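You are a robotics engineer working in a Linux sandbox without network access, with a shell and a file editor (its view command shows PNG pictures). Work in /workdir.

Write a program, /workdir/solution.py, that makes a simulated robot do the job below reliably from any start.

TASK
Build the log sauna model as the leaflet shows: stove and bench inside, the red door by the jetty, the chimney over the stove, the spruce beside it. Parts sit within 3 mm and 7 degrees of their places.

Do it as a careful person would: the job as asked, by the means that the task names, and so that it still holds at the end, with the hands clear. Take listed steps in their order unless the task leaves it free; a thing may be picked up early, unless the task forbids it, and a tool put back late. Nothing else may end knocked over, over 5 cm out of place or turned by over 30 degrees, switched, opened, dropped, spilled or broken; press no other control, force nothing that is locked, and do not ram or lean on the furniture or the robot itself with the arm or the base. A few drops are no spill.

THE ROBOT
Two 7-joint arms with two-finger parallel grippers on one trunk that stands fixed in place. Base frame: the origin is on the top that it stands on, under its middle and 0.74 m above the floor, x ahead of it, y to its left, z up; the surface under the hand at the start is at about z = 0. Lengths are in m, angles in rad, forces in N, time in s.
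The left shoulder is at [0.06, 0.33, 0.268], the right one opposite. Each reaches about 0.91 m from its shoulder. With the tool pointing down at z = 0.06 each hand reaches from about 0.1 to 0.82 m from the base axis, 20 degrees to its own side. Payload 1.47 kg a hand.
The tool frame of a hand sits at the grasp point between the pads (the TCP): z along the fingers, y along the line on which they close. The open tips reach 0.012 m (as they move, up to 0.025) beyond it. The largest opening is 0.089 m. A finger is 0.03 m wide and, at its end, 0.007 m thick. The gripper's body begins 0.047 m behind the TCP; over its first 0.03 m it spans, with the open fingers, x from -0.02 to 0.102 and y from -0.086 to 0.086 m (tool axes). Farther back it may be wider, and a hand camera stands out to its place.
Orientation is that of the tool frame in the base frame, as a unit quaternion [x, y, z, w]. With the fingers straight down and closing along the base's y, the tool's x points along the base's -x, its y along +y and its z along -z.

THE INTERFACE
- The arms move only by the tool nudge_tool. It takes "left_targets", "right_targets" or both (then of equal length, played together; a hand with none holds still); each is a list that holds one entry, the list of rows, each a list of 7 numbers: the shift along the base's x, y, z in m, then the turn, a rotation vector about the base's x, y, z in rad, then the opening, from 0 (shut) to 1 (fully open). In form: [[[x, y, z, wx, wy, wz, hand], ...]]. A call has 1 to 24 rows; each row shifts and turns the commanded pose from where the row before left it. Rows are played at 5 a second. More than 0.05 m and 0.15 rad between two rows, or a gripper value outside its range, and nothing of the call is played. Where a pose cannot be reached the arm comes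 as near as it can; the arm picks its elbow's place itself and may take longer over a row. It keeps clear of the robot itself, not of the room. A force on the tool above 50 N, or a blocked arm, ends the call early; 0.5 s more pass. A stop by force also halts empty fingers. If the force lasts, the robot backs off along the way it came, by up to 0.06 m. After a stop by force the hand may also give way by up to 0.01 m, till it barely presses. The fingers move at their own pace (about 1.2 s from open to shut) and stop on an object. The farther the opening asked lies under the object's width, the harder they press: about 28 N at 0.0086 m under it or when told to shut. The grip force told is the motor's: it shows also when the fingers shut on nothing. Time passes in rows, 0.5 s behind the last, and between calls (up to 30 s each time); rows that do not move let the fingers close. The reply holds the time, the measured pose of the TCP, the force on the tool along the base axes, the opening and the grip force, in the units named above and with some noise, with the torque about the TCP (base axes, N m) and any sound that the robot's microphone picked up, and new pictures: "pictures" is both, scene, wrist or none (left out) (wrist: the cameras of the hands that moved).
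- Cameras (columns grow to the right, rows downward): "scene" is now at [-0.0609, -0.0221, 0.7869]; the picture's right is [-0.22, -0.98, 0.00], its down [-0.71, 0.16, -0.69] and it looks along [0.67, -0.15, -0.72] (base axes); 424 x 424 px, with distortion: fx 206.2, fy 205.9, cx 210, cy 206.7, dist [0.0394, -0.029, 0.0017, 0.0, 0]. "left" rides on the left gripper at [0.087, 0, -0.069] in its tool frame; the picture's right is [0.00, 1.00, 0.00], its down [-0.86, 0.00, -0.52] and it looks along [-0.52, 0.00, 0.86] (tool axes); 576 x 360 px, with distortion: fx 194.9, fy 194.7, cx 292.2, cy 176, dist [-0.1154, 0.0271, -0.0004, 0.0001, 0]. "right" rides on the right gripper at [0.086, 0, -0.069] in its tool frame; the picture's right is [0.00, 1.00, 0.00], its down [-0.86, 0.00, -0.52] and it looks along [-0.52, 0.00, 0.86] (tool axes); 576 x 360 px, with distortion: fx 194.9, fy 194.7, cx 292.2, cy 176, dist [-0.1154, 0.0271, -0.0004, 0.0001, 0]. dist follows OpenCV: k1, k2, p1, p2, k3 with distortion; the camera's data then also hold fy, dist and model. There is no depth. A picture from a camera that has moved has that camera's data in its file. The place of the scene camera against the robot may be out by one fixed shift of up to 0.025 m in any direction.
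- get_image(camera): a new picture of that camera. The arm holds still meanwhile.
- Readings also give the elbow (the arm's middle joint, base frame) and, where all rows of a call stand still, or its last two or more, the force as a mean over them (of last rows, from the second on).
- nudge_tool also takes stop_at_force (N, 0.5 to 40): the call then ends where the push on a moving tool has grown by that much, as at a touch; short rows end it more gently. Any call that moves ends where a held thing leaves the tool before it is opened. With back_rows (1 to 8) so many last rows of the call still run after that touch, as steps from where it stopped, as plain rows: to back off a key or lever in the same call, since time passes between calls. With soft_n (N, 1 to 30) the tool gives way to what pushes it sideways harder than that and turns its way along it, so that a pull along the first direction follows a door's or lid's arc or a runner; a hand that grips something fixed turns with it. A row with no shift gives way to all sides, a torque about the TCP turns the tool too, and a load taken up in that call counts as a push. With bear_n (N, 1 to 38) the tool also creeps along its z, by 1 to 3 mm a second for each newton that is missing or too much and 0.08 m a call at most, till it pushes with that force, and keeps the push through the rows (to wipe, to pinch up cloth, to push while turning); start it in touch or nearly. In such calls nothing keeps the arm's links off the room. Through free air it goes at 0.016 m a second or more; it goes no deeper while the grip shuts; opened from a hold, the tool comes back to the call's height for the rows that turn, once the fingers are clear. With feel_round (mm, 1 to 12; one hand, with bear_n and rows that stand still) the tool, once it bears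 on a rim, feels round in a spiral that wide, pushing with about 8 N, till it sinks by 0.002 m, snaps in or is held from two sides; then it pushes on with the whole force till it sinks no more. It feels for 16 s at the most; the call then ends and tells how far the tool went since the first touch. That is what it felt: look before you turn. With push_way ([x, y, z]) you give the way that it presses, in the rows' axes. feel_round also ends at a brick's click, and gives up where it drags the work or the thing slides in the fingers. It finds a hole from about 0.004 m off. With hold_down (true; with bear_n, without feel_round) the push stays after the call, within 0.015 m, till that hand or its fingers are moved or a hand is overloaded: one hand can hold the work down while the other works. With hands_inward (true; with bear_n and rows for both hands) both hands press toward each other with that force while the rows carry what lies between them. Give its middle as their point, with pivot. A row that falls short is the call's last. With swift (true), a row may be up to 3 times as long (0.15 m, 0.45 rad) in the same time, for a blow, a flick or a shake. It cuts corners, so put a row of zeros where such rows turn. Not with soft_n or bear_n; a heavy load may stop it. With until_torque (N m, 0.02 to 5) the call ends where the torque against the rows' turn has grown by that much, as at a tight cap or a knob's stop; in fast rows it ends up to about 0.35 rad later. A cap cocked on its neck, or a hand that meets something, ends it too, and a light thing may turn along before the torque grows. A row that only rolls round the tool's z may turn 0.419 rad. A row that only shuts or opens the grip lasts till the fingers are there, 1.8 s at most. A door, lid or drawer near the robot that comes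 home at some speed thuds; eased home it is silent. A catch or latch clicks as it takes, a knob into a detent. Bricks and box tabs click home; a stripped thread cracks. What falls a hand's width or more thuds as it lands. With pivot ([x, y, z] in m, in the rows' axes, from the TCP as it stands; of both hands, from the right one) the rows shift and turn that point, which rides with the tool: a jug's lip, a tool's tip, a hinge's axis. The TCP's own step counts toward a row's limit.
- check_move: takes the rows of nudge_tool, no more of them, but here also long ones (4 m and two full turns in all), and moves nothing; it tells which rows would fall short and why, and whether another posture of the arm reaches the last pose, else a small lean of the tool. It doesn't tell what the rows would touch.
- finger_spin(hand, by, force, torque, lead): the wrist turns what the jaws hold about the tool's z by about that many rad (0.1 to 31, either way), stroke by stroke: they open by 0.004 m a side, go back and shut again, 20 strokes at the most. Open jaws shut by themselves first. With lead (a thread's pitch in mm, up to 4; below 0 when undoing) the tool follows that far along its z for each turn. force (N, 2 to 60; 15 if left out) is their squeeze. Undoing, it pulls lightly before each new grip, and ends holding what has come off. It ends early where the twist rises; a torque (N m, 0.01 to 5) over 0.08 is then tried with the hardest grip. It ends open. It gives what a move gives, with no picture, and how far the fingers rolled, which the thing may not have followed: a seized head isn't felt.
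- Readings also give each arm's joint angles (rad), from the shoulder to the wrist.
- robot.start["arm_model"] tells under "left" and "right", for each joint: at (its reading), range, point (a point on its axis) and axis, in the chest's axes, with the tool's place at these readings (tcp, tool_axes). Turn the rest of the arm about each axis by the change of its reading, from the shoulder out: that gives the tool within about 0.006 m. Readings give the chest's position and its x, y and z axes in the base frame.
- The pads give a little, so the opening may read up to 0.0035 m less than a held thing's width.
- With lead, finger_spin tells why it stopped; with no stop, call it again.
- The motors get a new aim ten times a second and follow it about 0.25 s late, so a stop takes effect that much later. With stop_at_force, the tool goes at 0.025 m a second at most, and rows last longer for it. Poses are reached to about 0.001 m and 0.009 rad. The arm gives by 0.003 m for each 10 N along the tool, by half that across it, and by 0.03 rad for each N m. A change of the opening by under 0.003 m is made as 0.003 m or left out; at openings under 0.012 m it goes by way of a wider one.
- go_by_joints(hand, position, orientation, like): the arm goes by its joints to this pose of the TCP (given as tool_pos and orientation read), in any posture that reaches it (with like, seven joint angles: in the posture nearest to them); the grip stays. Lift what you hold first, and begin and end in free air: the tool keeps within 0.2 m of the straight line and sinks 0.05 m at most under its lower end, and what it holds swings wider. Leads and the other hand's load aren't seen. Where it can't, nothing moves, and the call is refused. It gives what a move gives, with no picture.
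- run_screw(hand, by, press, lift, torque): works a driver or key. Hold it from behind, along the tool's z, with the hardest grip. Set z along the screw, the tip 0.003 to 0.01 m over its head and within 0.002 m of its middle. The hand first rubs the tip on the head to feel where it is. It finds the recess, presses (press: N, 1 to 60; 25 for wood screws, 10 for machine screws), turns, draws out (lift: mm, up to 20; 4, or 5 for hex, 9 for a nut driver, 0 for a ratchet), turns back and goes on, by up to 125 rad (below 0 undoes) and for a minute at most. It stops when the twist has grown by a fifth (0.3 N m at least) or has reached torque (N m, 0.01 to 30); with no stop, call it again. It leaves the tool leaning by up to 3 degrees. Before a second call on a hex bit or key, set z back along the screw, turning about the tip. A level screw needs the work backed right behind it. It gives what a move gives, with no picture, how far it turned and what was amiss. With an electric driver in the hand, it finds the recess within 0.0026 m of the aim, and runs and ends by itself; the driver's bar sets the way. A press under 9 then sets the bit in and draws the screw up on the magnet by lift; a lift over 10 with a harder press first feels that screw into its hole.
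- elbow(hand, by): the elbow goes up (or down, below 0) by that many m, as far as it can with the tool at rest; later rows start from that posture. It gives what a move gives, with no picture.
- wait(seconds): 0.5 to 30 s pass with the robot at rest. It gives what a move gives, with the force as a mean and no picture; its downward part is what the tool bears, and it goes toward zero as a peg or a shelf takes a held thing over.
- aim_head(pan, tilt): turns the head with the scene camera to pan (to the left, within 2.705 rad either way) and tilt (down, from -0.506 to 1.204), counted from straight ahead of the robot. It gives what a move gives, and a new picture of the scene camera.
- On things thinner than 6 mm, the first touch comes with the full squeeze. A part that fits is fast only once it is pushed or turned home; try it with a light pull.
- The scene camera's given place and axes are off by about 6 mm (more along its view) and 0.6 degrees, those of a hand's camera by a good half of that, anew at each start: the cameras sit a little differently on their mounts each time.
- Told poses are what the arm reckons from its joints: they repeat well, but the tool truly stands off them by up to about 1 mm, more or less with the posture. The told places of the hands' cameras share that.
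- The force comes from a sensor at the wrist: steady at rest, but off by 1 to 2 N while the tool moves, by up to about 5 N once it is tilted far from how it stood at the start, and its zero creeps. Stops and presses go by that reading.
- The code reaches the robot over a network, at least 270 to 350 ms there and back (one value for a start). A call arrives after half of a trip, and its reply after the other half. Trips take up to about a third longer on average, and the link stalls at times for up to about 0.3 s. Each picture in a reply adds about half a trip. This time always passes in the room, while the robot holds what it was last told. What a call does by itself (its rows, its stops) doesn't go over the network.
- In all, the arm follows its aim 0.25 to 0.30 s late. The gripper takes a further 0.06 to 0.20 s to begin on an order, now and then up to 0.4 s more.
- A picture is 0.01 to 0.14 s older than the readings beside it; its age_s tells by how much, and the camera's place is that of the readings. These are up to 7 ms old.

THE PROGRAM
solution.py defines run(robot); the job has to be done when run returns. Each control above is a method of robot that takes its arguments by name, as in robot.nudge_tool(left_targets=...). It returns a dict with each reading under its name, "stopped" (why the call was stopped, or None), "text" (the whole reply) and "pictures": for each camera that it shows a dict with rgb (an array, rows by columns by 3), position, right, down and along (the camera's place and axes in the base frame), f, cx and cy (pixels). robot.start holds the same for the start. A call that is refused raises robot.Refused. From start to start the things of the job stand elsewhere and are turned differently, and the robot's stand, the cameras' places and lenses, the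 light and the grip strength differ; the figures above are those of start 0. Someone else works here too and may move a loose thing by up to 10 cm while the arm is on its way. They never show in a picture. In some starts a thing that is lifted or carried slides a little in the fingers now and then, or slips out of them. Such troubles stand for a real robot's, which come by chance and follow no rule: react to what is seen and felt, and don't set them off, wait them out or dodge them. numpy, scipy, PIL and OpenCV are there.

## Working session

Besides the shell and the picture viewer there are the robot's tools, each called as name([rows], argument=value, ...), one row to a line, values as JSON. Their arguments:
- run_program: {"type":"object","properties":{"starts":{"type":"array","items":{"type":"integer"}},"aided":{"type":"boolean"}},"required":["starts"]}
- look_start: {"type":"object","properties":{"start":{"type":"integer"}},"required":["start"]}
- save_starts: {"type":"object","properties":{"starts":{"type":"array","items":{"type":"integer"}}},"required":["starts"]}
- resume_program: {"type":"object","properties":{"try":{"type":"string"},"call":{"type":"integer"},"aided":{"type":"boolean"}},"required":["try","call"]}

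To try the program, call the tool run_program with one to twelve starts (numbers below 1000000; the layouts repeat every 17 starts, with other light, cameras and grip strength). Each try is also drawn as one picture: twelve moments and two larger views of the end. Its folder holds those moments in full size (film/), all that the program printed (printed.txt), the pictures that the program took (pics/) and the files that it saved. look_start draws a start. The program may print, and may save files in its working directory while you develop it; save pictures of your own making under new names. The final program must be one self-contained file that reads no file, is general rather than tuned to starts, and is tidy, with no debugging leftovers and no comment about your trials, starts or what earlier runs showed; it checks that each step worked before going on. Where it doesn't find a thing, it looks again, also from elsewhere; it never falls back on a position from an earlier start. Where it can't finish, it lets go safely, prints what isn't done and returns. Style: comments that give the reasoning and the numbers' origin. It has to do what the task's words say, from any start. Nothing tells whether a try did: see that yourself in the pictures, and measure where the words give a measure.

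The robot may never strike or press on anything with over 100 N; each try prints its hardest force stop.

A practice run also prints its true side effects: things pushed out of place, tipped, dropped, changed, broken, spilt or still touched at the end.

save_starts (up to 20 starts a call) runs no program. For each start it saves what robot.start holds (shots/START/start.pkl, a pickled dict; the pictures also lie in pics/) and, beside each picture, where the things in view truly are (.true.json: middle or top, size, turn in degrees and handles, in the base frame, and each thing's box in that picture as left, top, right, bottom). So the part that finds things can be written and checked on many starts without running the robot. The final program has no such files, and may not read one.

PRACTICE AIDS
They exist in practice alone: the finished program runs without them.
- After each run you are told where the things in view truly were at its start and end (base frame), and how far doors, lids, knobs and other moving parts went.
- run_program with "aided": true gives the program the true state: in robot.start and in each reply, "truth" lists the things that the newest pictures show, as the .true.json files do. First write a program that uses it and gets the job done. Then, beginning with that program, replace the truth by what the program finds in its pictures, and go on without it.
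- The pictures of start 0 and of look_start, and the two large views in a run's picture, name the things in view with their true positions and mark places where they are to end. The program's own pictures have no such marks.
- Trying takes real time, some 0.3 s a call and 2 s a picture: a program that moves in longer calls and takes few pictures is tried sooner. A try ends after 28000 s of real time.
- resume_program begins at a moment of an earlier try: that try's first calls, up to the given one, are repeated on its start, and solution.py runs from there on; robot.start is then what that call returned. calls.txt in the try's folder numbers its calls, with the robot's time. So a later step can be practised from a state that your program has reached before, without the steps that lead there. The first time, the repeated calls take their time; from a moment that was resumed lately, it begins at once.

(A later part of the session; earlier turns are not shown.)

```bash
cd /workdir && cat dev/kin.py dev/explore2.py tr.py; cat dev/fit0.py | head -120
```

```text
class Kin:
    def __init__(s,start,hand):
        m=start['arm_model'][hand]; c=np.array(start['chest position'])
        s.at=np.array(m['at']); s.lo,s.hi=np.array(m['range']).T
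        s.pt=np.array(m['point'])+c; s.ax=np.array(m['axis']); s.ax/=np.linalg.norm(s.ax,axis=1)[:,None]
        s.tcp=np.array(m['tcp'])+c; s.R0=Rot.from_matrix(np.array(m['tool_axes']).T).as_matrix()
    def fk(s,q):
        q=np.atleast_2d(q); n=len(q); R=np.tile(np.eye(3),(n,1,1)); t=np.zeros((n,3)); P=[];A=[]
        for j in range(7):
            P.append(R@s.pt[j]+t); A.append(R@s.ax[j])
            R=R@Rot.from_rotvec(np.outer(q[:,j]-s.at[j],s.ax[j])).as_matrix()
            t=P[-1]-R@s.pt[j]
        return R@s.tcp+t,R@s.R0,np.stack(P,1),np.stack(A,1)
    def ik(s,p,R,iters=25):
        p=np.atleast_2d(p); R=np.reshape(R,(-1,3,3)); n=len(p)
        d=p-s.pt[0]; az=np.arctan2(d[:,1],d[:,0]); sg=np.sign(s.ax[0][2])
        q=np.tile([0,0.3,0,1.6,0,1.2,0.],(n,1)); q[:,0]=sg*az
        _,R0,_,A=s.fk(q)
        x=R[:,:,0]; 
        # roll seed: twist of the target about the tool axis
        rel=Rot.from_matrix(R0.transpose(0,2,1)@R).as_quat()
        q[:,6]=(2*np.arctan2(rel[:,2],rel[:,3])+np.pi)%(2*np.pi)-np.pi
        for _ in range(iters):
            t,Rq,P,A=s.fk(q)
            e=np.c_[p-t,0.3*Rot.from_matrix(R@Rq.transpose(0,2,1)).as_rotvec()]
            J=np.concatenate([np.cross(A,t[:,None]-P),0.3*A],2).transpose(0,2,1); J[:,:,2]=0
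            dq=(J.transpose(0,2,1)@np.linalg.solve(J@J.transpose(0,2,1)+1e-4*np.eye(6),e[:,:,None]))[:,:,0]
            q+=dq*np.minimum(1,0.5/(np.abs(dq).max(1,keepdims=True)+1e-9))
            q[:,3]=np.maximum(q[:,3],0.42)
        q[:,6]=(q[:,6]+np.pi)%(2*np.pi)-np.pi
        return q,np.linalg.norm(e,axis=1)
CAMP=np.array([0.087,0,-0.069]); CAMR=np.array([[0,1,0],[-0.856,0,-0.517],[-0.517,0,0.856]]).T
class Arm2(Arm):
    def __init__(s,robot,hand):
        Arm.__init__(s,robot,hand); s.k=Kin(robot.start,hand)
    def ok(s,p,R):
        q,e=s.k.ik(p,R); q=q[0]
        return e[0]<1e-3 and abs(q[6])<2.65 and np.all(q>s.k.lo+0.1) and np.all(q<s.k.hi-0.1)
    def move(s,p,R,step=0.04,**kw):
        q1=s.k.ik(p,R)[0][0]; q0=np.array(s.r[s.hand+'_joint angles'])
        p0,R0=s.p,s.R
        n=int(max(1,np.ceil(np.linalg.norm(np.array(p)-p0)/step),np.ceil(np.abs(q1-q0)[6]/0.11),np.ceil(Rot.from_matrix(R@R0.T).magnitude()/0.1)))
        t=np.linspace(0,1,n+1)
        rel=Rot.from_matrix(R0.T@R); x=rel.as_quat(); tw=2*np.arctan2(x[2],x[3])
        swing=(rel*Rot.from_rotvec([0,0,-tw])).as_rotvec()
        sg=np.sign(s.k.ax[0][2])
        az=lambda v:np.arctan2(*(v-s.k.pt[0])[1::-1])
        guess=q1[6]-q0[6]-(az(np.array(p))-az(p0))
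        tw+=2*np.pi*np.round((guess-tw)/(2*np.pi))
        n=int(max(1,np.ceil(np.linalg.norm(np.array(p)-p0)/step),np.ceil(np.hypot(tw,np.linalg.norm(swing))/0.13)))
        t=np.linspace(0,1,n+1)
        Rs=Rot.from_matrix(R0)*Rot.from_rotvec(np.outer(t,swing))*Rot.from_rotvec(np.outer(t,[0,0,tw]))
        w=(Rs[1:]*Rs[:-1].inv()).as_rotvec()
        rows=[[*map(float,(np.array(p)-p0)/n),*map(float,x),s.grip] for x in w]
        for i in range(0,len(rows),24):
            s.r=s.robot.nudge_tool(**{s.hand+'_targets':[rows[i:i+24]]},**kw)
            if s.r['stopped']: print('STOP',s.r['stopped']); break
        print(s.hand,'mv',np.round(p,3),'err',np.round(s.p-p,4),np.round(Rot.from_matrix(R@s.R.T).as_rotvec(),3),s.r[s.hand+'_joint angles'],np.round(q1,2),s.r['clock'])
        return s.r
    def viewpose(s,target,yaw,dist,tilt=0,row=0.25):
        """tool pose with target `dist` from the camera, `row` rad above the optical axis"""
        R=Rz(yaw)@Ry(-tilt)@DOWN
        d=R@CAMR@np.array([0,-np.sin(row),np.cos(row)])
        return np.array(target)-d*dist-R@CAMP,R
    def snap(s,tag):
        r=s.robot.get_image(camera=s.hand); pic=r['pictures'][s.hand]
        SNAPS.append(dict(tag=tag,hand=s.hand,pic=pic,r={k:v for k,v in s.r.items() if k not in('pictures','text')},r2={k:v for k,v in r.items() if k not in('pictures','text')}))
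        pickle.dump(SNAPS,open('snaps.pkl','wb'))
SNAPS=[]
import numpy as np, pickle, time, os, sys
from scipy.spatial.transform import Rotation as Rot
def Rz(a): return Rot.from_rotvec([0,0,a]).as_matrix()
def Ry(a): return Rot.from_rotvec([0,a,0]).as_matrix()
def Rx(a): return Rot.from_rotvec([a,0,0]).as_matrix()
DOWN=np.diag([-1.,1,-1])
class Arm:
    def __init__(s,robot,hand):
        s.robot=robot; s.hand=hand; s.r=robot.start; s.grip=1.0
    @property
    def p(s): return np.array(s.r[s.hand+'_tool_pos'])
    @property
    def R(s): return Rot.from_quat(s.r[s.hand+'_orientation']).as_matrix()
    def rows(s,p,R,step=0.04,astep=0.14):
        d=np.array(p)-s.p; w=Rot.from_matrix(R@s.R.T).as_rotvec()
        n=int(max(1,np.ceil(np.linalg.norm(d)/step),np.ceil(np.linalg.norm(w)/astep)))
        return [[*(d/n),*(w/n),s.grip]]*n
    def go(s,p,R=None,step=0.04,**kw):
        if R is None: R=s.R
        rows=[[float(x) for x in r] for r in s.rows(p,R,step)]
        for i in range(0,len(rows),24):
            s.r=s.robot.nudge_tool(**{s.hand+'_targets':[rows[i:i+24]]},**kw)
            if s.r['stopped']: print('STOP',s.r['stopped']); break
        print(s.hand,'go',np.round(p,4),'err',np.round(s.p-p,4),np.round(Rot.from_matrix(R@s.R.T).as_rotvec(),3),s.r[s.hand+'_joint angles'],s.r['clock'])
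        return s.r
    def pic(s):
        return s.robot.get_image(camera=s.hand)
class Kin:
    def __init__(s,start,hand):
        m=start['arm_model'][hand]; c=np.array(start['chest position'])
        s.at=np.array(m['at']); s.lo,s.hi=np.array(m['range']).T
        s.pt=np.array(m['point'])+c; s.ax=np.array(m['axis']); s.ax/=np.linalg.norm(s.ax,axis=1)[:,None]
        s.tcp=np.array(m['tcp'])+c; s.R0=Rot.from_matrix(np.array(m['tool_axes']).T).as_matrix()
    def fk(s,q):
        q=np.atleast_2d(q); n=len(q); R=np.tile(np.eye(3),(n,1,1)); t=np.zeros((n,3)); P=[];A=[]
        for j in range(7):
            P.append(R@s.pt[j]+t); A.append(R@s.ax[j])
            R=R@Rot.from_rotvec(np.outer(q[:,j]-s.at[j],s.ax[j])).as_matrix()
            t=P[-1]-R@s.pt[j]
        return R@s.tcp+t,R@s.R0,np.stack(P,1),np.stack(A,1)
    def ik(s,p,R,iters=25):
        p=np.atleast_2d(p); R=np.reshape(R,(-1,3,3)); n=len(p)
        d=p-s.pt[0]; az=np.arctan2(d[:,1],d[:,0]); sg=np.sign(s.ax[0][2])
        q=np.tile([0,0.3,0,1.6,0,1.2,0.],(n,1)); q[:,0]=sg*az
        _,R0,_,A=s.fk(q)
        x=R[:,:,0]; 
        # roll seed: twist of the target about the tool axis
        rel=Rot.from_matrix(R0.transpose(0,2,1)@R).as_quat()
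        q[:,6]=(2*np.arctan2(rel[:,2],rel[:,3])+np.pi)%(2*np.pi)-np.pi
        for _ in range(iters):
            t,Rq,P,A=s.fk(q)
            e=np.c_[p-t,0.3*Rot.from_matrix(R@Rq.transpose(0,2,1)).as_rotvec()]
            J=np.concatenate([np.cross(A,t[:,None]-P),0.3*A],2).transpose(0,2,1); J[:,:,2]=0
            dq=(J.transpose(0,2,1)@np.linalg.solve(J@J.transpose(0,2,1)+1e-4*np.eye(6),e[:,:,None]))[:,:,0]
            q+=dq*np.minimum(1,0.5/(np.abs(dq).max(1,keepdims=True)+1e-9))
            q[:,3]=np.maximum(q[:,3],0.42)
        q[:,6]=(q[:,6]+np.pi)%(2*np.pi)-np.pi
        return q,np.linalg.norm(e,axis=1)
CAMP=np.array([0.087,0,-0.069]); CAMR=np.array([[0,1,0],[-0.856,0,-0.517],[-0.517,0,0.856]]).T
class Arm2(Arm):
    def __init__(s,robot,hand):
        Arm.__init__(s,robot,hand); s.k=Kin(robot.start,hand)
    def ok(s,p,R):
        q,e=s.k.ik(p,R); q=q[0]
        return e[0]<1e-3 and abs(q[6])<2.65 and np.all(q>s.k.lo+0.1) and np.all(q<s.k.hi-0.1)
    def move(s,p,R,step=0.04,**kw):
        q1=s.k.ik(p,R)[0][0]; q0=np.array(s.r[s.hand+'_joint angles'])
        p0,R0=s.p,s.R
        n=int(max(1,np.ceil(np.linalg.norm(np.array(p)-p0)/step),np.ceil(np.abs(q1-q0)[6]/0.11),np.ceil(Rot.from_matrix(R@R0.T).magnitude()/0.1)))
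        t=np.linspace(0,1,n+1)
        rel=Rot.from_matrix(R0.T@R); x=rel.as_quat(); tw=2*np.arctan2(x[2],x[3])
        swing=(rel*Rot.from_rotvec([0,0,-tw])).as_rotvec()
        sg=np.sign(s.k.ax[0][2])
        az=lambda v:np.arctan2(*(v-s.k.pt[0])[1::-1])
        guess=q1[6]-q0[6]-(az(np.array(p))-az(p0))
        tw+=2*np.pi*np.round((guess-tw)/(2*np.pi))
        n=int(max(1,np.ceil(np.linalg.norm(np.array(p)-p0)/step),np.ceil(np.hypot(tw,np.linalg.norm(swing))/0.13)))
        t=np.linspace(0,1,n+1)
        Rs=Rot.from_matrix(R0)*Rot.from_rotvec(np.outer(t,swing))*Rot.from_rotvec(np.outer(t,[0,0,tw]))
        w=(Rs[1:]*Rs[:-1].inv()).as_rotvec()
        rows=[[*map(float,(np.array(p)-p0)/n),*map(float,x),s.grip] for x in w]
        for i in range(0,len(rows),24):
            s.r=s.robot.nudge_tool(**{s.hand+'_targets':[rows[i:i+24]]},**kw)
            if s.r['stopped']: print('STOP',s.r['stopped']); break
        print(s.hand,'mv',np.round(p,3),'err',np.round(s.p-p,4),np.round(Rot.from_matrix(R@s.R.T).as_rotvec(),3),s.r[s.hand+'_joint angles'],np.round(q1,2),s.r['clock'])
        return s.r
    def viewpose(s,target,yaw,dist,tilt=0,row=0.25):
        """tool pose with target `dist` from the camera, `row` rad above the optical axis"""
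        R=Rz(yaw)@Ry(-tilt)@DOWN
        d=R@CAMR@np.array([0,-np.sin(row),np.cos(row)])
        return np.array(target)-d*dist-R@CAMP,R
    def snap(s,tag):
        r=s.robot.get_image(camera=s.hand); pic=r['pictures'][s.hand]
        SNAPS.append(dict(tag=tag,hand=s.hand,pic=pic,r={k:v for k,v in s.r.items() if k not in('pictures','text')},r2={k:v for k,v in r.items() if k not in('pictures','text')}))
        pickle.dump(SNAPS,open('snaps.pkl','wb'))
SNAPS=[]
def jmove(A,p,R):
    q,e=A.k.ik(p,R); q=q[0]; t0=A.r['clock']
    try:
        A.r=A.robot.go_by_joints(hand=A.hand,position=[float(x) for x in p],orientation=[float(x) for x in Rot.from_matrix(R).as_quat()],like=[float(x) for x in q])
    except A.robot.Refused as ex:
        print('REFUSED',A.hand,np.round(p,3),np.round(q,2),e,ex); return False
    print(A.hand,'jm',np.round(p,3),'err',np.round((A.p-p)*1000,1),np.round(Rot.from_matrix(R@A.R.T).as_rotvec(),3),A.r[A.hand+'_joint angles'],np.round(q,2),A.r['clock'],A.r['stopped'])
    return True
def grip(A,g):
    A.grip=g; A.r=A.robot.nudge_tool(**{A.hand+'_targets':[[[0,0,0,0,0,0,g]]]})
    print('grip',g,A.r[A.hand+'_opening'],A.r[A.hand+'_finger_force'],A.r['clock'],A.p)
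def run(robot):
    R=Arm2(robot,'right'); L=Arm2(robot,'left')
    def snap(A,tag):
        A.r=robot.wait(seconds=0.5); A.snap(tag)
    jmove(R,[0.45,-0.55,0.3],Rz(2)@DOWN)
    for y in (100,150,200,250):
        p,Q=L.viewpose([0.486,-0.16,0.02],np.radians(y),0.22,0.0,0.0)
        if jmove(L,p,Q): L.snap('lplinth')
    for y in (-70,-110):
        p,Q=L.viewpose([0.486,-0.16,0.02],np.radians(y),0.22,0.45,0.0)
        if jmove(L,p,Q): L.snap('lplinth')
    jmove(L,[0.39,0.26,0.2],Rz(3.14)@DOWN)
    for y in (90,140,190,240,280):
        p,Q=L.viewpose([0.39,0.25,0.015],np.radians(y),0.14,0.0,0.0); p[2]=0.07
        if jmove(L,p,Q): L.snap('spruce')
    for y in (180,240):
        p,Q=L.viewpose([0.385,0.03,0.03],np.radians(y),0.16,0.35,0.0); p[2]=max(p[2],0.095)
        if jmove(L,p,Q): L.snap('chim')
    jmove(L,[0.5,0.35,0.15],Rz(3.14)@DOWN)
    for g in (1,0.75,0.5,0.3,0.16,0.0):
        grip(L,g); snap(L,'own')
    grip(L,1)
    # left camera looks at the right gripper
    H=np.array([0.47,-0.02,0.2])
    def lview(tgt,d,tilt=1.5):
        p,Q=L.viewpose(tgt,np.radians(90),d+0.02,-tilt,0.35); return jmove(L,p,Q)
    jmove(L,[0.5,0.3,0.25],Rz(3.14)@DOWN); lview(H+[0,0,0.06],0.26)
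    for y in (180,90,270):
        jmove(R,H,Rz(np.radians(y))@DOWN)
        for g in ((1,0.5,0.16) if y!=180 else (1,0.16)):
            grip(R,g); snap(L,'grip%d'%y)
    grip(R,0.5); jmove(R,H,Rz(np.radians(90))@DOWN); lview(H+[0,0,0.01],0.16); snap(L,'finger')
    jmove(R,H+[0,-0.01,0],Rz(np.radians(180))@DOWN); snap(L,'finger')
    def show(name,c,yaw,w,z,d,zc):
        lview(H+[0,0,zc],d+0.08)
        Q=Rz(np.radians(yaw))@DOWN; c=np.array(c)
        jmove(R,[*c,0.2],Q); grip(R,(w+0.025)/0.089)
        R.move([*c,z+0.04],Q); R.snap('pre'+name); R.move([*c,z],Q,step=0.01,stop_at_force=5); grip(R,0); print(R.r['right_force']); p0=R.p
        R.move([*c,0.2],Q); R.snap('held'+name); print(name,R.r['right_force'],R.r['right_opening'])
        jmove(R,H,Rz(np.radians(180))@DOWN); lview(H+[0,0,zc],d); snap(L,name)
        jmove(R,H,Rz(np.radians(130))@DOWN); snap(L,name)
        jmove(R,H+[0,-0.03*(w<0.02),0],Rz(np.radians(90))@DOWN); snap(L,name)
        jmove(R,H+[0,-0.01,0.01],Rx(0.9)@Rz(np.radians(170))@DOWN); snap(L,name)
        lview(H+[0,0,zc],d+0.08)
        jmove(R,[*c,0.2],Q); R.move([*c,z+0.01],Q); R.move(p0,Q,step=0.005,stop_at_force=5); grip(R,(w+0.025)/0.089); R.move([*c,0.2],Q)
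    show('stove',[0.671,-0.539],182,0.022,0.04,0.15,-0.015)
    show('bench',[0.621,-0.489],103,0.044,0.04,0.15,-0.015)
    show('log',[0.555,-0.377],91,0.014,0.033,0.16,-0.015)
    show('gable',[0.463,-0.379],91,0.014,0.045,0.16,-0.015)
    show('roof',[0.39,-0.572],88,0.014,0.078,0.24,-0.035)
    print(robot.elbow(hand='right',by=0.1)['text'])
import json,pickle
def truth(i):
    out=[]
    for c in ['scene','right','left']:
        d=json.load(open(f'shots/{i}/pics/000_{c}.true.json'))
        for t in d['things']:
            if not any(t['name']==o['name'] and t['centre']==o['centre'] for o in out): out.append(t)
    return out
if __name__=='__main__':
    for i in range(17):
        d=pickle.load(open(f'shots/{i}/start.pkl','rb'))
        print('---',i,d['left_tool_pos'],d['right_tool_pos'])
        for t in sorted(truth(i),key=lambda t:(t['name'],t['centre'][0])):
            ex={k:v for k,v in t.items() if k not in('name','centre','size','yaw','tilt','foot_top_z','box')}
            print(' ',t['name'].replace('model ',''),*t['centre'],'y',int(t['yaw']),('t %d'%t['tilt'] if t['tilt'] else ''),*( t['foot_top_z'] if (t['tilt'] or t['foot_top_z'][0]<.005) else []),ex or '', end=';')
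        print()
exec(open('/workdir/src/10_geometry.py').read())
import pickle
from scipy.optimize import least_squares
np.set_printoptions(precision=3,suppress=True,linewidth=170)
class V:
    def __init__(s,snap,mode='cam'):
        p=snap['pic']; s.rgb=p['rgb']; s.img=p['rgb'].astype('f4'); h=snap['hand']; s.hand=h; r=snap['r']; s.tag=snap['tag']; s.r=r
        s.tool=pose(r[h+'_tool_pos'],Rotation.from_quat(r[h+'_orientation']).as_matrix())
        s.told=pose(p['position'],Rotation.from_matrix(np.array([p['right'],p['down'],p['along']]).T).as_matrix())
        if mode=='tool': s.told[:3,3]=apply(s.tool,[0.087,0,-0.069])
        s.f=np.array([p['f'],p['fy']]); s.c=np.array([p['cx'],p['cy']]); s.k=p['dist']; s.T=s.told.copy()
        m=np.ones((360,576),'u1')
        cv2.fillPoly(m,[np.array([[195,208],[220,208],[228,245],[210,305],[372,305],[350,245],[358,208],[382,208],[410,265],[445,280],[575,350],[575,360],[0,360],[0,350],[135,280],[165,265]])],0)
        m[:3]=0;m[:,:3]=0;m[:,-3:]=0
        s.free=m
    def mount(s,x): s.T=s.told@pose(x[:3]*MM,turn(*(x[3:6]*1e-3)))
    def proj(s,P):
        q=(P-s.T[:3,3])@s.T[:3,:3]; z=np.maximum(q[:,2],1e-3); x,y=q[:,0]/z,q[:,1]/z; r2=x*x+y*y; k=s.k; g=1+k[0]*r2+k[1]*r2*r2
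        return np.c_[x*g+2*k[2]*x*y+k[3]*(r2+2*x*x),y*g+k[2]*(r2+2*y*y)+2*k[3]*x*y]*s.f+s.c
    def ray(s,uv):
        K=np.array([[s.f[0],0,s.c[0]],[0,s.f[1],s.c[1]],[0,0,1]])
        n=cv2.undistortPointsIter(np.array(uv,float).reshape(-1,1,2),K,s.k,None,None,(3,100,1e-9))[:,0]
        return unit(np.c_[n,np.ones(len(n))]@s.T[:3,:3].T)
def visible(v,sh,T,others=()):
    eye=apply(inverse(T),v.T[:3,3]); P=apply(T,sh.point); uv=v.proj(P); iu=np.round(uv).astype(int)
    ok=(iu[:,0]>=0)&(iu[:,0]<576)&(iu[:,1]>=0)&(iu[:,1]<360)
    ok[ok]=v.free[iu[ok,1],iu[ok,0]]>0
    ok[ok]=~sh.hides(sh.point[ok]+0.15*MM*sh.outward[ok],eye)
    for s2,T2 in others:
        ok[ok]=~s2.hides(apply(inverse(T2),P[ok]),apply(inverse(T2),v.T[:3,3]))
    return np.flatnonzero(ok)
def match(v,P,A,reach):
    uv=v.proj(P); t=unit(v.proj(P+A*1e-4)-uv); n=t[:,::-1]*[1,-1]
    d=np.arange(-reach-1,reach+1.01,0.25)
    prof=0
    for s in (-1,0,1):
        g=(uv[:,None]+s*t[:,None]+d[:,None]*n[:,None]).astype('f4')
        prof=prof+cv2.remap(v.img,g[...,0],g[...,1],cv2.INTER_CUBIC)/3
    g=np.linalg.norm(prof[:,6:]-prof[:,:-6],axis=2); d=d[3:-3]
    peak=(g[:,1:-1]>=g[:,2:])&(g[:,1:-1]>g[:,:-2])
    sc=g[:,1:-1]*peak*np.exp(-0.5*(d[1:-1]/(0.7*reach))**2); k=sc.argmax(1)+1; i=np.arange(len(k))
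    a,b,c=g[i,k-1],g[i,k],g[i,k+1]
    off=d[k]+0.25*0.5*(a-c)/np.minimum(a-2*b+c,-1e-6)
    w=np.clip((b-6)/25,0,1)*(sc.max(1)>0)
    return uv+n*off[:,None],n,w
def overlay(v,items,sc=5,roi=None,gain=1.2):
    if roi is None:
        uv=np.vstack([v.proj(apply(T,s.corners)) for s,T in items]); lo=np.maximum(uv.min(0)-8,0).astype(int); hi=np.minimum(uv.max(0)+8,[575,359]).astype(int)
    else: lo,hi=np.array(roi[:2]),np.array(roi[2:])
    im=cv2.resize(np.clip(v.rgb[lo[1]:hi[1],lo[0]:hi[0],::-1]*gain,0,255).astype('u1'),None,fx=sc,fy=sc,interpolation=cv2.INTER_CUBIC)
    for s,T in items:
        i=visible(v,s,T,[o for o in items if o[0] is not s or o[1] is not T])
        for u in (v.proj(apply(T,s.point[i]))-lo+.5)*sc-.5: cv2.circle(im,tuple(np.round(u*16).astype(int)),14,(255,255,0),-1,cv2.LINE_AA,4)
    return im
def tile(ims,out,W=1900):
    rows=[];cur=[];x=0
    for im in ims:
        im=im[:,:W]
        if x+im.shape[1]>W: rows.append(cur);cur=[];x=0
        cur.append(im);x+=im.shape[1]
    rows.append(cur); o=[]
    for r in rows:
        h=max(i.shape[0] for i in r); a=np.zeros((h,W,3),'u1'); x=0
        for i in r: a[:i.shape[0],x:x+i.shape[1]]=i; x+=i.shape[1]
        o.append(a)
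    cv2.imwrite(out,np.vstack(o))
def param_fit(build,par,free,views,place,x0,reaches=(5,4,3,2,1.5,1.5),mounts=None,prior=None,verbose=True):
    """build(par)->Shape; place(x)->list of poses (one per copy); mounts(x) sets the cameras"""
    par=dict(par); x=np.array(x0,float)
    for reach in reaches:
        sh=build(par); D=[]
        if free:
            from scipy.spatial import cKDTree
            base=[ (a,b) for so in sh.solids for a,b,_,_ in so.edges]; A0=np.array(base)
            # each sample follows the edge it lies on
            dirs=unit(A0[:,1]-A0[:,0]); L=np.linalg.norm(A0[:,1]-A0[:,0],axis=1)
            rel=sh.point[:,None]-A0[None,:,0]; tt=(rel*dirs).sum(2); dist=np.linalg.norm(rel-tt[...,None]*dirs,axis=2)+(tt<0)+(tt>L); e=dist.argmin(1); fr=(tt[np.arange(len(e)),e]/L[e])[:,None]
            for k in free:
                p2=dict(par); p2[k]+=0.004; C2=np.array([c for so in build(p2).solids for c in so.corners]); tr=cKDTree(C2)
                da=(C2[tr.query(A0[:,0])[1]]-A0[:,0])/0.004; db=(C2[tr.query(A0[:,1])[1]]-A0[:,1])/0.004
                D.append(da[e]*(1-fr)+db[e]*fr)
        D=np.array(D).reshape(len(free),len(sh.point),3)
        if mounts: mounts(x)
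        obs=[]; Ts=place(x)
        for v in views:
            for j,T in enumerate(Ts):
                if np.linalg.norm(T[:3,3]-v.T[:3,3])>0.33: continue
                i=visible(v,sh,T,[(sh,T2) for T2 in Ts if T2 is not T])
                if len(i)<10: continue
                obs.append((v,j,i,*match(v,apply(T,sh.point[i]),sh.along[i]@T[:3,:3].T,reach)))
        def res(y):
            if mounts: mounts(y[:len(x)])
            Ts=place(y[:len(x)]); pts=sh.point+np.tensordot(y[len(x):],D,1)
            r=[((v.proj(apply(Ts[j],pts[i]))-uv)*n).sum(1)*w for v,j,i,uv,n,w in obs]
            return np.concatenate(r+[y[len(x):]*0.3]+([prior(y)] if prior else []))
        r=least_squares(res,np.r_[x,np.zeros(len(free))],loss='cauchy',f_scale=reach/5,max_nfev=8)
        x=r.x[:len(x)]
        for k,d in zip(free,r.x[len(x):]): par[k]+=d
        if mounts: mounts(x)
    if verbose: print('n',len(r.fun),'med',np.median(np.abs(r.fun[r.fun!=0])).round(3),'cost',round(r.cost,1),x,{k:round(float(par[k]),2) for k in free})
    return par,x
def octa(w,h,c,z0=0): return [(-w/2+c,z0),(w/2-c,z0),(w/2,z0+c),(w/2,z0+h-c),(w/2-c,z0+h),(-w/2+c,z0+h),(-w/2,z0+h-c),(-w/2,z0+c)]
def plinth(p):
    g=lambda *k:[p[a] for a in k]
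    top,fl,sd=g('top','fl','sd'); so=[box(-115,115,-90,90,2,sd,'red'),box(-115,115,-90,p['shore'],sd,top+p['wz'],'blue')]
    def holed(x0,x1,y0,y1,holes,z1,c):
        out=[];x=x0
        for a,b,u,w in holes:
            out+=[box(x,a,y0,y1,sd,z1,c),box(a,b,y0,u,sd,z1,c),box(a,b,w,y1,sd,z1,c)];x=b
        return out+[box(x,x1,y0,y1,sd,z1,c)]
    h=lambda n:(p[n+'x']-p[n+'w']/2,p[n+'x']+p[n+'w']/2,p[n+'y']-p[n+'l']/2,p[n+'y']+p[n+'l']/2)
    xa,xb=p['cx']-p['sx'],p['cx']+p['sx']
    so+=holed(-115,115,p['shore'],90,[(xa,xb,p['fy0'],p['fy1']),h('t')],top,'green')
    so+=holed(xa,xb,p['fy0'],p['fy1'],[h('b'),h('o')],fl,'pale')
    so+=[box(p['px0'],p['px1'],p['py0'],p['py1'],top,p['pz'],'wood'),box(p['jx0'],p['jx1'],p['jy0'],p['py0'],top,p['jz'],'wood')]
    w,c,t=p['w']/2,p['c'],p['st']; cy=p['cy']
    for x in (xa,xb):
        o=[(x-w,top),(x+w,top),(x+w,t-p['cz']),(x+w-c,t),(x-w+c,t),(x-w,t-p['cz'])]
        e,a,b=p['L']/2,p['ny']+p['nw']/2,p['ny']-p['nw']/2
        for y0,y1 in((-e,-a),(-b,b),(a,e)): so.append(prism(o,cy+y0,cy+y1,'wood',1))
```

View /workdir/start0/pics/000_scene.png

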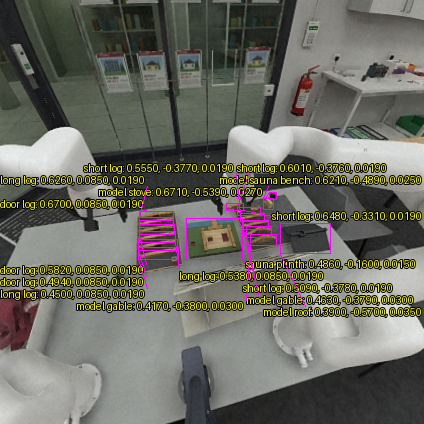

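View /workdir/start0/pics/000_right.png

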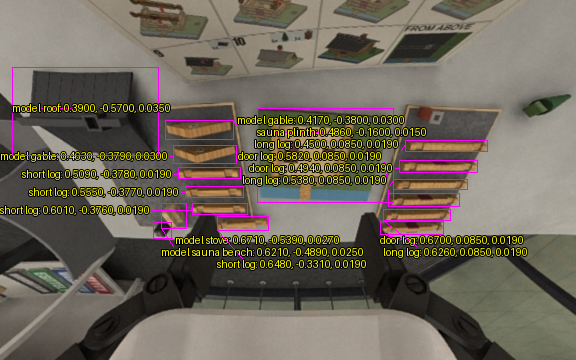

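```bash
cd /workdir && python3 tr.py | cut -c1-1100
```

```text
--- 0 [0.4218, 0.1918, 0.3022] [0.4096, -0.2147, 0.272]
  door log 0.494 0.085 0.019 y 90  ;  door log 0.582 0.085 0.019 y 90  ;  door log 0.67 0.085 0.019 y 90  ;  long log 0.45 0.085 0.019 y 90  ;  long log 0.538 0.085 0.019 y 90  ;  long log 0.626 0.085 0.019 y 90  ;  gable 0.417 -0.38 0.03 y 91  ;  gable 0.463 -0.379 0.03 y 91  ;  roof 0.39 -0.57 0.035 y 88 t 4 0.0 0.069 ;  sauna bench 0.621 -0.489 0.025 y 103  ;  stove 0.671 -0.539 0.027 y -178  ;  sauna plinth 0.486 -0.16 0.015 y 87  0.0 0.031 ;  short log 0.509 -0.378 0.019 y 91  ;  short log 0.555 -0.377 0.019 y 91  ;  short log 0.601 -0.376 0.019 y 91  ;  short log 0.648 -0.331 0.019 y -83  ;
--- 1 [0.4607, -0.0447, 0.2243] [0.2225, -0.8201, 0.224]
  door log 0.494 -0.215 0.019 y 90  ;  door log 0.582 -0.215 0.019 y 90  ;  door log 0.67 -0.215 0.019 y 90  ;  long log 0.45 -0.215 0.019 y 90  ;  long log 0.538 -0.215 0.019 y 90  ;  long log 0.626 -0.215 0.019 y 90  ;  gable 0.423 -0.676 0.03 y 90  ;  gable 0.469 -0.676 0.03 y 90  ;  roof 0.475 -0.924 0.035 y 166 t 4 0.0 0.069 ;  sauna bench 0.696 -0.84 0.022 y 65 t 15 -0.001 0.044 ;  stove 0.604 -0.909 0.027 y -91  ;  sauna plinth 0.568 -0.457 0.015 y -19  0.0 0.031 ;  short log 0.515 -0.676 0.019 y 90  ;  short log 0.561 -0.676 0.019 y 90  ;  short log 0.607 -0.676 0.019 y 90  ;  short log 0.678 -0.718 0.019 y -53  ;
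--- 2 [0.4622, -0.0149, 0.3301] [0.2228, -0.8195, 0.2165]
  door log 0.494 -0.215 0.019 y 90  ;  door log 0.582 -0.215 0.019 y 90  ;  door log 0.67 -0.215 0.019 y 90  ;  long log 0.45 -0.215 0.019 y 90  ;  long log 0.538 -0.215 0.019 y 90  ;  long log 0.626 -0.215 0.019 y 90  ;  gable 0.423 -0.676 0.03 y 90  ;  gable 0.469 -0.676 0.03 y 90  ;  roof 0.47 -0.867 0.039 y -41  ;  sauna bench 0.622 -0.782 0.025 y 100  ;  stove 0.722 -0.874 0.011 y 13 t 90 0.0 0.022 ;  sauna plinth 0.589 -0.444 0.015 y -15  0.0 0.031 ;  short log 0.515 -0.676 0.019 y 90  ;  short log 0.561 -0.676 0.019 y 90  ;  short log 0.607 -0.676 0.019 y 90  ;  short log 0.653 -0.676 0.019 y 90  ;
--- 3 [0.3577, 0.1592, 0.3291] [0.3403, -0.1951, 0.3406]
  door log 0.481 0.075 0.019 y 94  ;  door log 0.569 0.082 0.019 y 94  ;  door log 0.657 0.088 0.019 y 94  ;  long log 0.437 0.072 0.019 y 94  ;  long log 0.525 0.078 0.019 y 94  ;  long log 0.613 0.085 0.019 y 94  ;  gable 0.426 -0.378 0.03 y 91  ;  gable 0.472 -0.378 0.03 y 91  ;  roof 0.432 -0.61 0.035 y -175 t 4 0.0 0.069 ;  sauna bench 0.644 -0.525 0.025 y 91  ;  stove 0.73 -0.578 0.011 y -168 t 90 0.0 0.022 ;  sauna plinth 0.536 -0.151 0.015 y 3  0.0 0.031 ;  short log 0.518 -0.377 0.019 y 91  ;  short log 0.564 -0.377 0.019 y 91  ;  short log 0.61 -0.377 0.019 y 91  ;  short log 0.675 -0.434 0.019 y 109  ;
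--- 4 [0.3908, -0.0311, 0.2936] [0.6652, -0.3302, 0.2161]
  door log 0.494 -0.215 0.019 y 90  ;  door log 0.582 -0.215 0.019 y 90  ;  door log 0.67 -0.215 0.019 y 90  ;  long log 0.45 -0.215 0.019 y 90  ;  long log 0.538 -0.215 0.019 y 90  ;  long log 0.626 -0.215 0.019 y 90  ;  chimney 0.405 -0.26 0.03 y 90  ;  gable 0.409 -0.693 0.03 y -63  ;  gable 0.469 -0.676 0.03 y 90  ;  roof 0.42 -0.897 0.035 y 138 t 4 0.0 0.069 ;  sauna bench 0.619 -0.793 0.025 y 165  ;  sauna plinth 0.549 -0.461 0.015 y 85  0.0 0.031 ;  short log 0.515 -0.676 0.019 y 90  ;  short log 0.561 -0.676 0.019 y 90  ;  short log 0.607 -0.676 0.019 y 90  ;  short log 0.653 -0.676 0.019 y 90  ;
--- 5 [0.4479, 0.2632, 0.3045] [0.4434, -0.1318, 0.2707]
  door log 0.484 0.135 0.019 y 92  ;  door log 0.572 0.138 0.019 y 92  ;  door log 0.66 0.142 0.019 y 92  ;  long log 0.44 0.133 0.019 y 92  ;  long log 0.528 0.137 0.019 y 92  ;  long log 0.616 0.14 0.019 y 92  ;  gable 0.423 -0.326 0.03 y 90  ;  gable 0.469 -0.326 0.03 y 90  ;  roof 0.467 -0.52 0.039 y 28  ;  sauna bench 0.661 -0.489 0.025 y 160  ;  stove 0.64 -0.545 0.027 y 90  ;  sauna plinth 0.55 -0.098 0.015 y 89  0.0 0.031 ;  short log 0.515 -0.326 0.019 y 90  ;  short log 0.561 -0.326 0.019 y 90  ;  short log 0.607 -0.326 0.019 y 90  ;  short log 0.651 -0.376 0.019 y 79  ;
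--- 6 [0.4622, -0.0214, 0.3239] [0.2216, -0.6965, 0.2165]
  door log 0.492 -0.124 0.019 y 93  ;  door log 0.58 -0.12 0.019 y 93  ;  door log 0.668 -0.116 0.019 y 93  ;  long log 0.448 -0.126 0.019 y 93  ;  long log 0.536 -0.122 0.019 y 93  ;  long log 0.624 -0.118 0.019 y 93  ;  gable 0.406 -0.598 0.03 y -56  ;  gable 0.469 -0.576 0.03 y 90  ;  roof 0.448 -0.782 0.037 y 93 t 1 0.006 0.069 ;  sauna bench 0.606 -0.781 0.025 y 87  ;  stove 0.668 -0.813 0.027 y -113  ;  sauna plinth 0.46 -0.363 0.015 y -91  0.0 0.031 ;  short log 0.515 -0.576 0.019 y 90  ;  short log 0.561 -0.576 0.019 y 90  ;  short log 0.607 -0.576 0.019 y 90  ;  short log 0.663 -0.541 0.019 y 84  ;
--- 7 [0.4258, 0.4789, 0.2465] [0.4588, 0.0591, 0.2751]
  door log 0.486 0.373 0.019 y 89  ;  door log 0.574 0.372 0.019 y 89  ;  door log 0.683 0.4 0.018 y -115 t 13 -0.001 0.037 ;  long log 0.442 0.374 0.019 y 89  ;  long log 0.53 0.373 0.019 y 89  ;  long log 0.618 0.372 0.019 y 89  ;  gable 0.423 -0.076 0.03 y 90  ;  gable 0.469 -0.076 0.03 y 90  ;  roof 0.43 -0.307 0.035 y 170 t 4 0.0 0.069 ;  sauna bench 0.701 -0.27 0.021 y -70 t 13 0.0 0.042 ;  stove 0.688 -0.344 0.018 y -41  0.0 0.035 ;  sauna plinth 0.47 0.131 0.015 y 90  0.0 0.031 ;  short log 0.515 -0.076 0.019 y 90  ;  short log 0.561 -0.076 0.019 y 90  ;  short log 0.602 -0.059 0.019 y -79  ;  short log 0.696 -0.023 0.016 y -127 t 10 0.0 0.033 ;
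--- 8 [0.5023, -0.0347, 0.249] [0.5501, -0.3308, 0.2487]
  door log 0.494 -0.215 0.019 y 90  ;  door log 0.582 -0.215 0.019 y 90  ;  door log 0.67 -0.215 0.019 y 90  ;  long log 0.45 -0.215 0.019 y 90  ;  long log 0.538 -0.215 0.019 y 90  ;  long log 0.626 -0.215 0.019 y 90  ;  gable 0.41 -0.649 0.03 y -112  ;  gable 0.469 -0.676 0.03 y 90  ;  roof 0.477 -0.901 0.035 y 11 t 4 0.0 0.069 ;  sauna bench 0.645 -0.841 0.025 y -25  ;  stove 0.609 -0.948 0.011 y 85 t 90 0.0 0.022 ;  sauna plinth 0.558 -0.445 0.015 y -166  0.0 0.031 ;  short log 0.515 -0.676 0.019 y 90  ;  short log 0.561 -0.676 0.019 y 90  ;  short log 0.607 -0.676 0.019 y 90  ;  short log 0.695 -0.741 0.016 y -63 t 12 0.0 0.033 ;
--- 9 [0.3741, 0.1184, 0.3201] [0.434, -0.3308, 0.3196]
  door log 0.494 0.085 0.019 y 90  ;  door log 0.582 0.085 0.019 y 90  ;  door log 0.67 0.085 0.019 y 90  ;  long log 0.45 0.085 0.019 y 90  ;  long log 0.538 0.085 0.019 y 90  ;  long log 0.626 0.085 0.019 y 90  ;  gable 0.423 -0.376 0.03 y 90  ;  gable 0.469 -0.376 0.03 y 90  ;  roof 0.457 -0.57 0.039 y 66  ;  sauna bench 0.658 -0.52 0.025 y 58  ;  stove 0.613 -0.591 0.027 y -52  ;  sauna plinth 0.579 -0.156 0.015 y 27  0.0 0.031 ;  short log 0.515 -0.376 0.019 y 90  ;  short log 0.561 -0.376 0.019 y 90  ;  short log 0.607 -0.376 0.019 y 90  ;  short log 0.71 -0.379 0.007 y -92 t 90 0.0 0.014 ;
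--- 10 [0.461, -0.0347, 0.2563] [0.5498, -0.33, 0.2562]
  door log 0.494 -0.215 0.019 y 90  ;  door log 0.582 -0.215 0.019 y 90  ;  door log 0.67 -0.215 0.019 y 90  ;  long log 0.45 -0.215 0.019 y 90  ;  long log 0.538 -0.215 0.019 y 90  ;  long log 0.626 -0.215 0.019 y 90  ;  gable 0.395 -0.622 0.03 y 91  ;  gable 0.469 -0.676 0.03 y 90  ;  roof 0.492 -0.896 0.039 y -122  ;  sauna bench 0.666 -0.847 0.025 y 2  ;  stove 0.703 -0.903 0.011 y 29 t 90 0.0 0.022 ;  sauna plinth 0.575 -0.485 0.015 y -172  0.0 0.031 ;  short log 0.515 -0.676 0.019 y 90  ;  short log 0.561 -0.676 0.019 y 90  ;  short log 0.607 -0.676 0.019 y 90  ;  short log 0.68 -0.676 0.019 y 124  ;
--- 11 [0.3489, 0.1776, 0.3363] [0.4092, -0.2161, 0.3033]
  door log 0.494 0.085 0.019 y 90  ;  door log 0.582 0.085 0.019 y 90  ;  door log 0.73 0.078 0.01 y 103 t 180 0.0 0.02 ;  long log 0.45 0.085 0.019 y 90  ;  long log 0.538 0.085 0.019 y 90  ;  long log 0.626 0.085 0.019 y 90  ;  gable 0.419 -0.401 0.03 y -70  ;  gable 0.469 -0.376 0.03 y 90  ;  roof 0.502 -0.613 0.039 y -109  ;  sauna bench 0.666 -0.476 0.025 y -148  ;  stove 0.673 -0.565 0.027 y -24  ;  sauna plinth 0.594 -0.145 0.015 y 172  0.0 0.031 ;  short log 0.515 -0.376 0.019 y 90  ;  short log 0.561 -0.376 0.019 y 90  ;  short log 0.607 -0.376 0.019 y 90  ;  short log 0.653 -0.376 0.019 y 90  ;
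--- 12 [0.3872, -0.0571, 0.3402] [0.6652, -0.3303, 0.2159]
  door log 0.481 -0.22 0.019 y 88  ;  door log 0.569 -0.223 0.019 y 88  ;  door log 0.657 -0.226 0.019 y 88  ;  long log 0.437 -0.218 0.019 y 88  ;  long log 0.525 -0.221 0.019 y 88  ;  long log 0.613 -0.225 0.019 y 88  ;  gable 0.36 -0.6 0.007 y -104 t 90 0.0 0.014 ;  gable 0.469 -0.676 0.03 y 90  ;  roof 0.458 -0.889 0.039 y -149 t 4 0.0 0.077 ;  sauna bench 0.628 -0.782 0.025 y -54  ;  stove 0.714 -0.899 0.011 y -75 t 90 0.0 0.022 ;  sauna plinth 0.564 -0.458 0.015 y -178  0.0 0.031 ;  short log 0.515 -0.676 0.019 y 90  ;  short log 0.561 -0.676 0.019 y 90  ;  short log 0.607 -0.676 0.019 y 90  ;  short log 0.71 -0.728 0.007 y -104 t 90 0.0 0.014 ;
--- 13 [0.3599, 0.1542, 0.3228] [0.4182, -0.1996, 0.2837]
  door log 0.494 0.085 0.019 y 90  ;  door log 0.582 0.085 0.019 y 90  ;  door log 0.67 0.085 0.019 y 90  ;  long log 0.45 0.085 0.019 y 90  ;  long log 0.538 0.085 0.019 y 90  ;  long log 0.626 0.085 0.019 y 90  ;  gable 0.423 -0.376 0.03 y 90  ;  gable 0.469 -0.376 0.03 y 90  ;  roof 0.495 -0.621 0.039 y -140 t 5 0.0 0.078 ;  sauna bench 0.66 -0.473 0.025 y -61  ;  stove 0.671 -0.574 0.027 y 20  ;  sauna plinth 0.515 -0.149 0.015 y 93  0.0 0.031 ;  short log 0.515 -0.376 0.019 y 90  ;  short log 0.561 -0.376 0.019 y 90  ;  short log 0.607 -0.376 0.019 y 90  ;  short log 0.668 -0.325 0.019 y -112  ;
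--- 14 [0.4602, -0.0494, 0.2477] [0.0701, -0.846, 0.216]
  door log 0.494 -0.215 0.019 y 90  ;  door log 0.582 -0.215 0.019 y 90  ;  door log 0.67 -0.215 0.019 y 90  ;  long log 0.45 -0.215 0.019 y 90  ;  long log 0.538 -0.215 0.019 y 90  ;  long log 0.626 -0.215 0.019 y 90  ;  chimney 0.405 -0.26 0.03 y 90  ;  gable 0.421 -0.704 0.03 y -101  ;  gable 0.469 -0.676 0.03 y 90  ;  roof 0.491 -0.876 0.039 y 92  ;  sauna bench 0.681 -0.835 0.025 y 18  ;  sauna plinth 0.56 -0.459 0.015 y 92  0.0 0.031 ;  short log 0.515 -0.676 0.019 y 90  ;  short log 0.561 -0.676 0.019 y 90  ;  short log 0.607 -0.676 0.019 y 90  ;  short log 0.653 -0.676 0.019 y 90  ;
--- 15 [0.4901, -0.0104, 0.2823] [0.4341, -0.3299, 0.2824]
  door log 0.494 -0.215 0.019 y 90  ;  door log 0.582 -0.215 0.019 y 90  ;  door log 0.69 -0.237 0.018 y -67 t 14 -0.001 0.037 ;  long log 0.45 -0.215 0.019 y 90  ;  long log 0.538 -0.215 0.019 y 90  ;  long log 0.626 -0.215 0.019 y 90  ;  gable 0.423 -0.676 0.03 y 90  ;  gable 0.469 -0.676 0.03 y 90  ;  roof 0.404 -0.868 0.037 y 33 t 5 0.0 0.075 ;  sauna bench 0.728 -0.802 0.012 y 173 t 133 -0.009 0.032 ;  stove 0.602 -0.866 0.027 y -151  ;  sauna plinth 0.484 -0.459 0.015 y 90  0.0 0.031 ;  short log 0.515 -0.676 0.019 y 90  ;  short log 0.561 -0.676 0.019 y 90  ;  short log 0.607 -0.676 0.019 y 90  ;  short log 0.665 -0.611 0.019 y 89  ;
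--- 16 [0.3864, -0.0583, 0.2973] [0.5497, -0.3303, 0.2164]
  door log 0.494 -0.215 0.019 y 90  ;  door log 0.582 -0.215 0.019 y 90  ;  door log 0.67 -0.215 0.019 y 90  ;  long log 0.45 -0.215 0.019 y 90  ;  long log 0.538 -0.215 0.019 y 90  ;  long log 0.626 -0.215 0.019 y 90  ;  gable 0.36 -0.689 0.009 y 85 t 96 -0.004 0.023 ;  gable 0.469 -0.676 0.03 y 90  ;  roof 0.391 -0.868 0.035 y 160 t 4 0.0 0.069 ;  sauna bench 0.617 -0.771 0.025 y 67  ;  stove 0.71 -0.886 0.018 y 175  0.0 0.035 ;  sauna plinth 0.54 -0.454 0.015 y 96  0.0 0.031 ;  short log 0.515 -0.676 0.019 y 90  ;  short log 0.561 -0.676 0.019 y 90  ;  short log 0.607 -0.676 0.019 y 90  ;  short log 0.695 -0.716 0.016 y -61 t 11 0.0 0.033 ;
```

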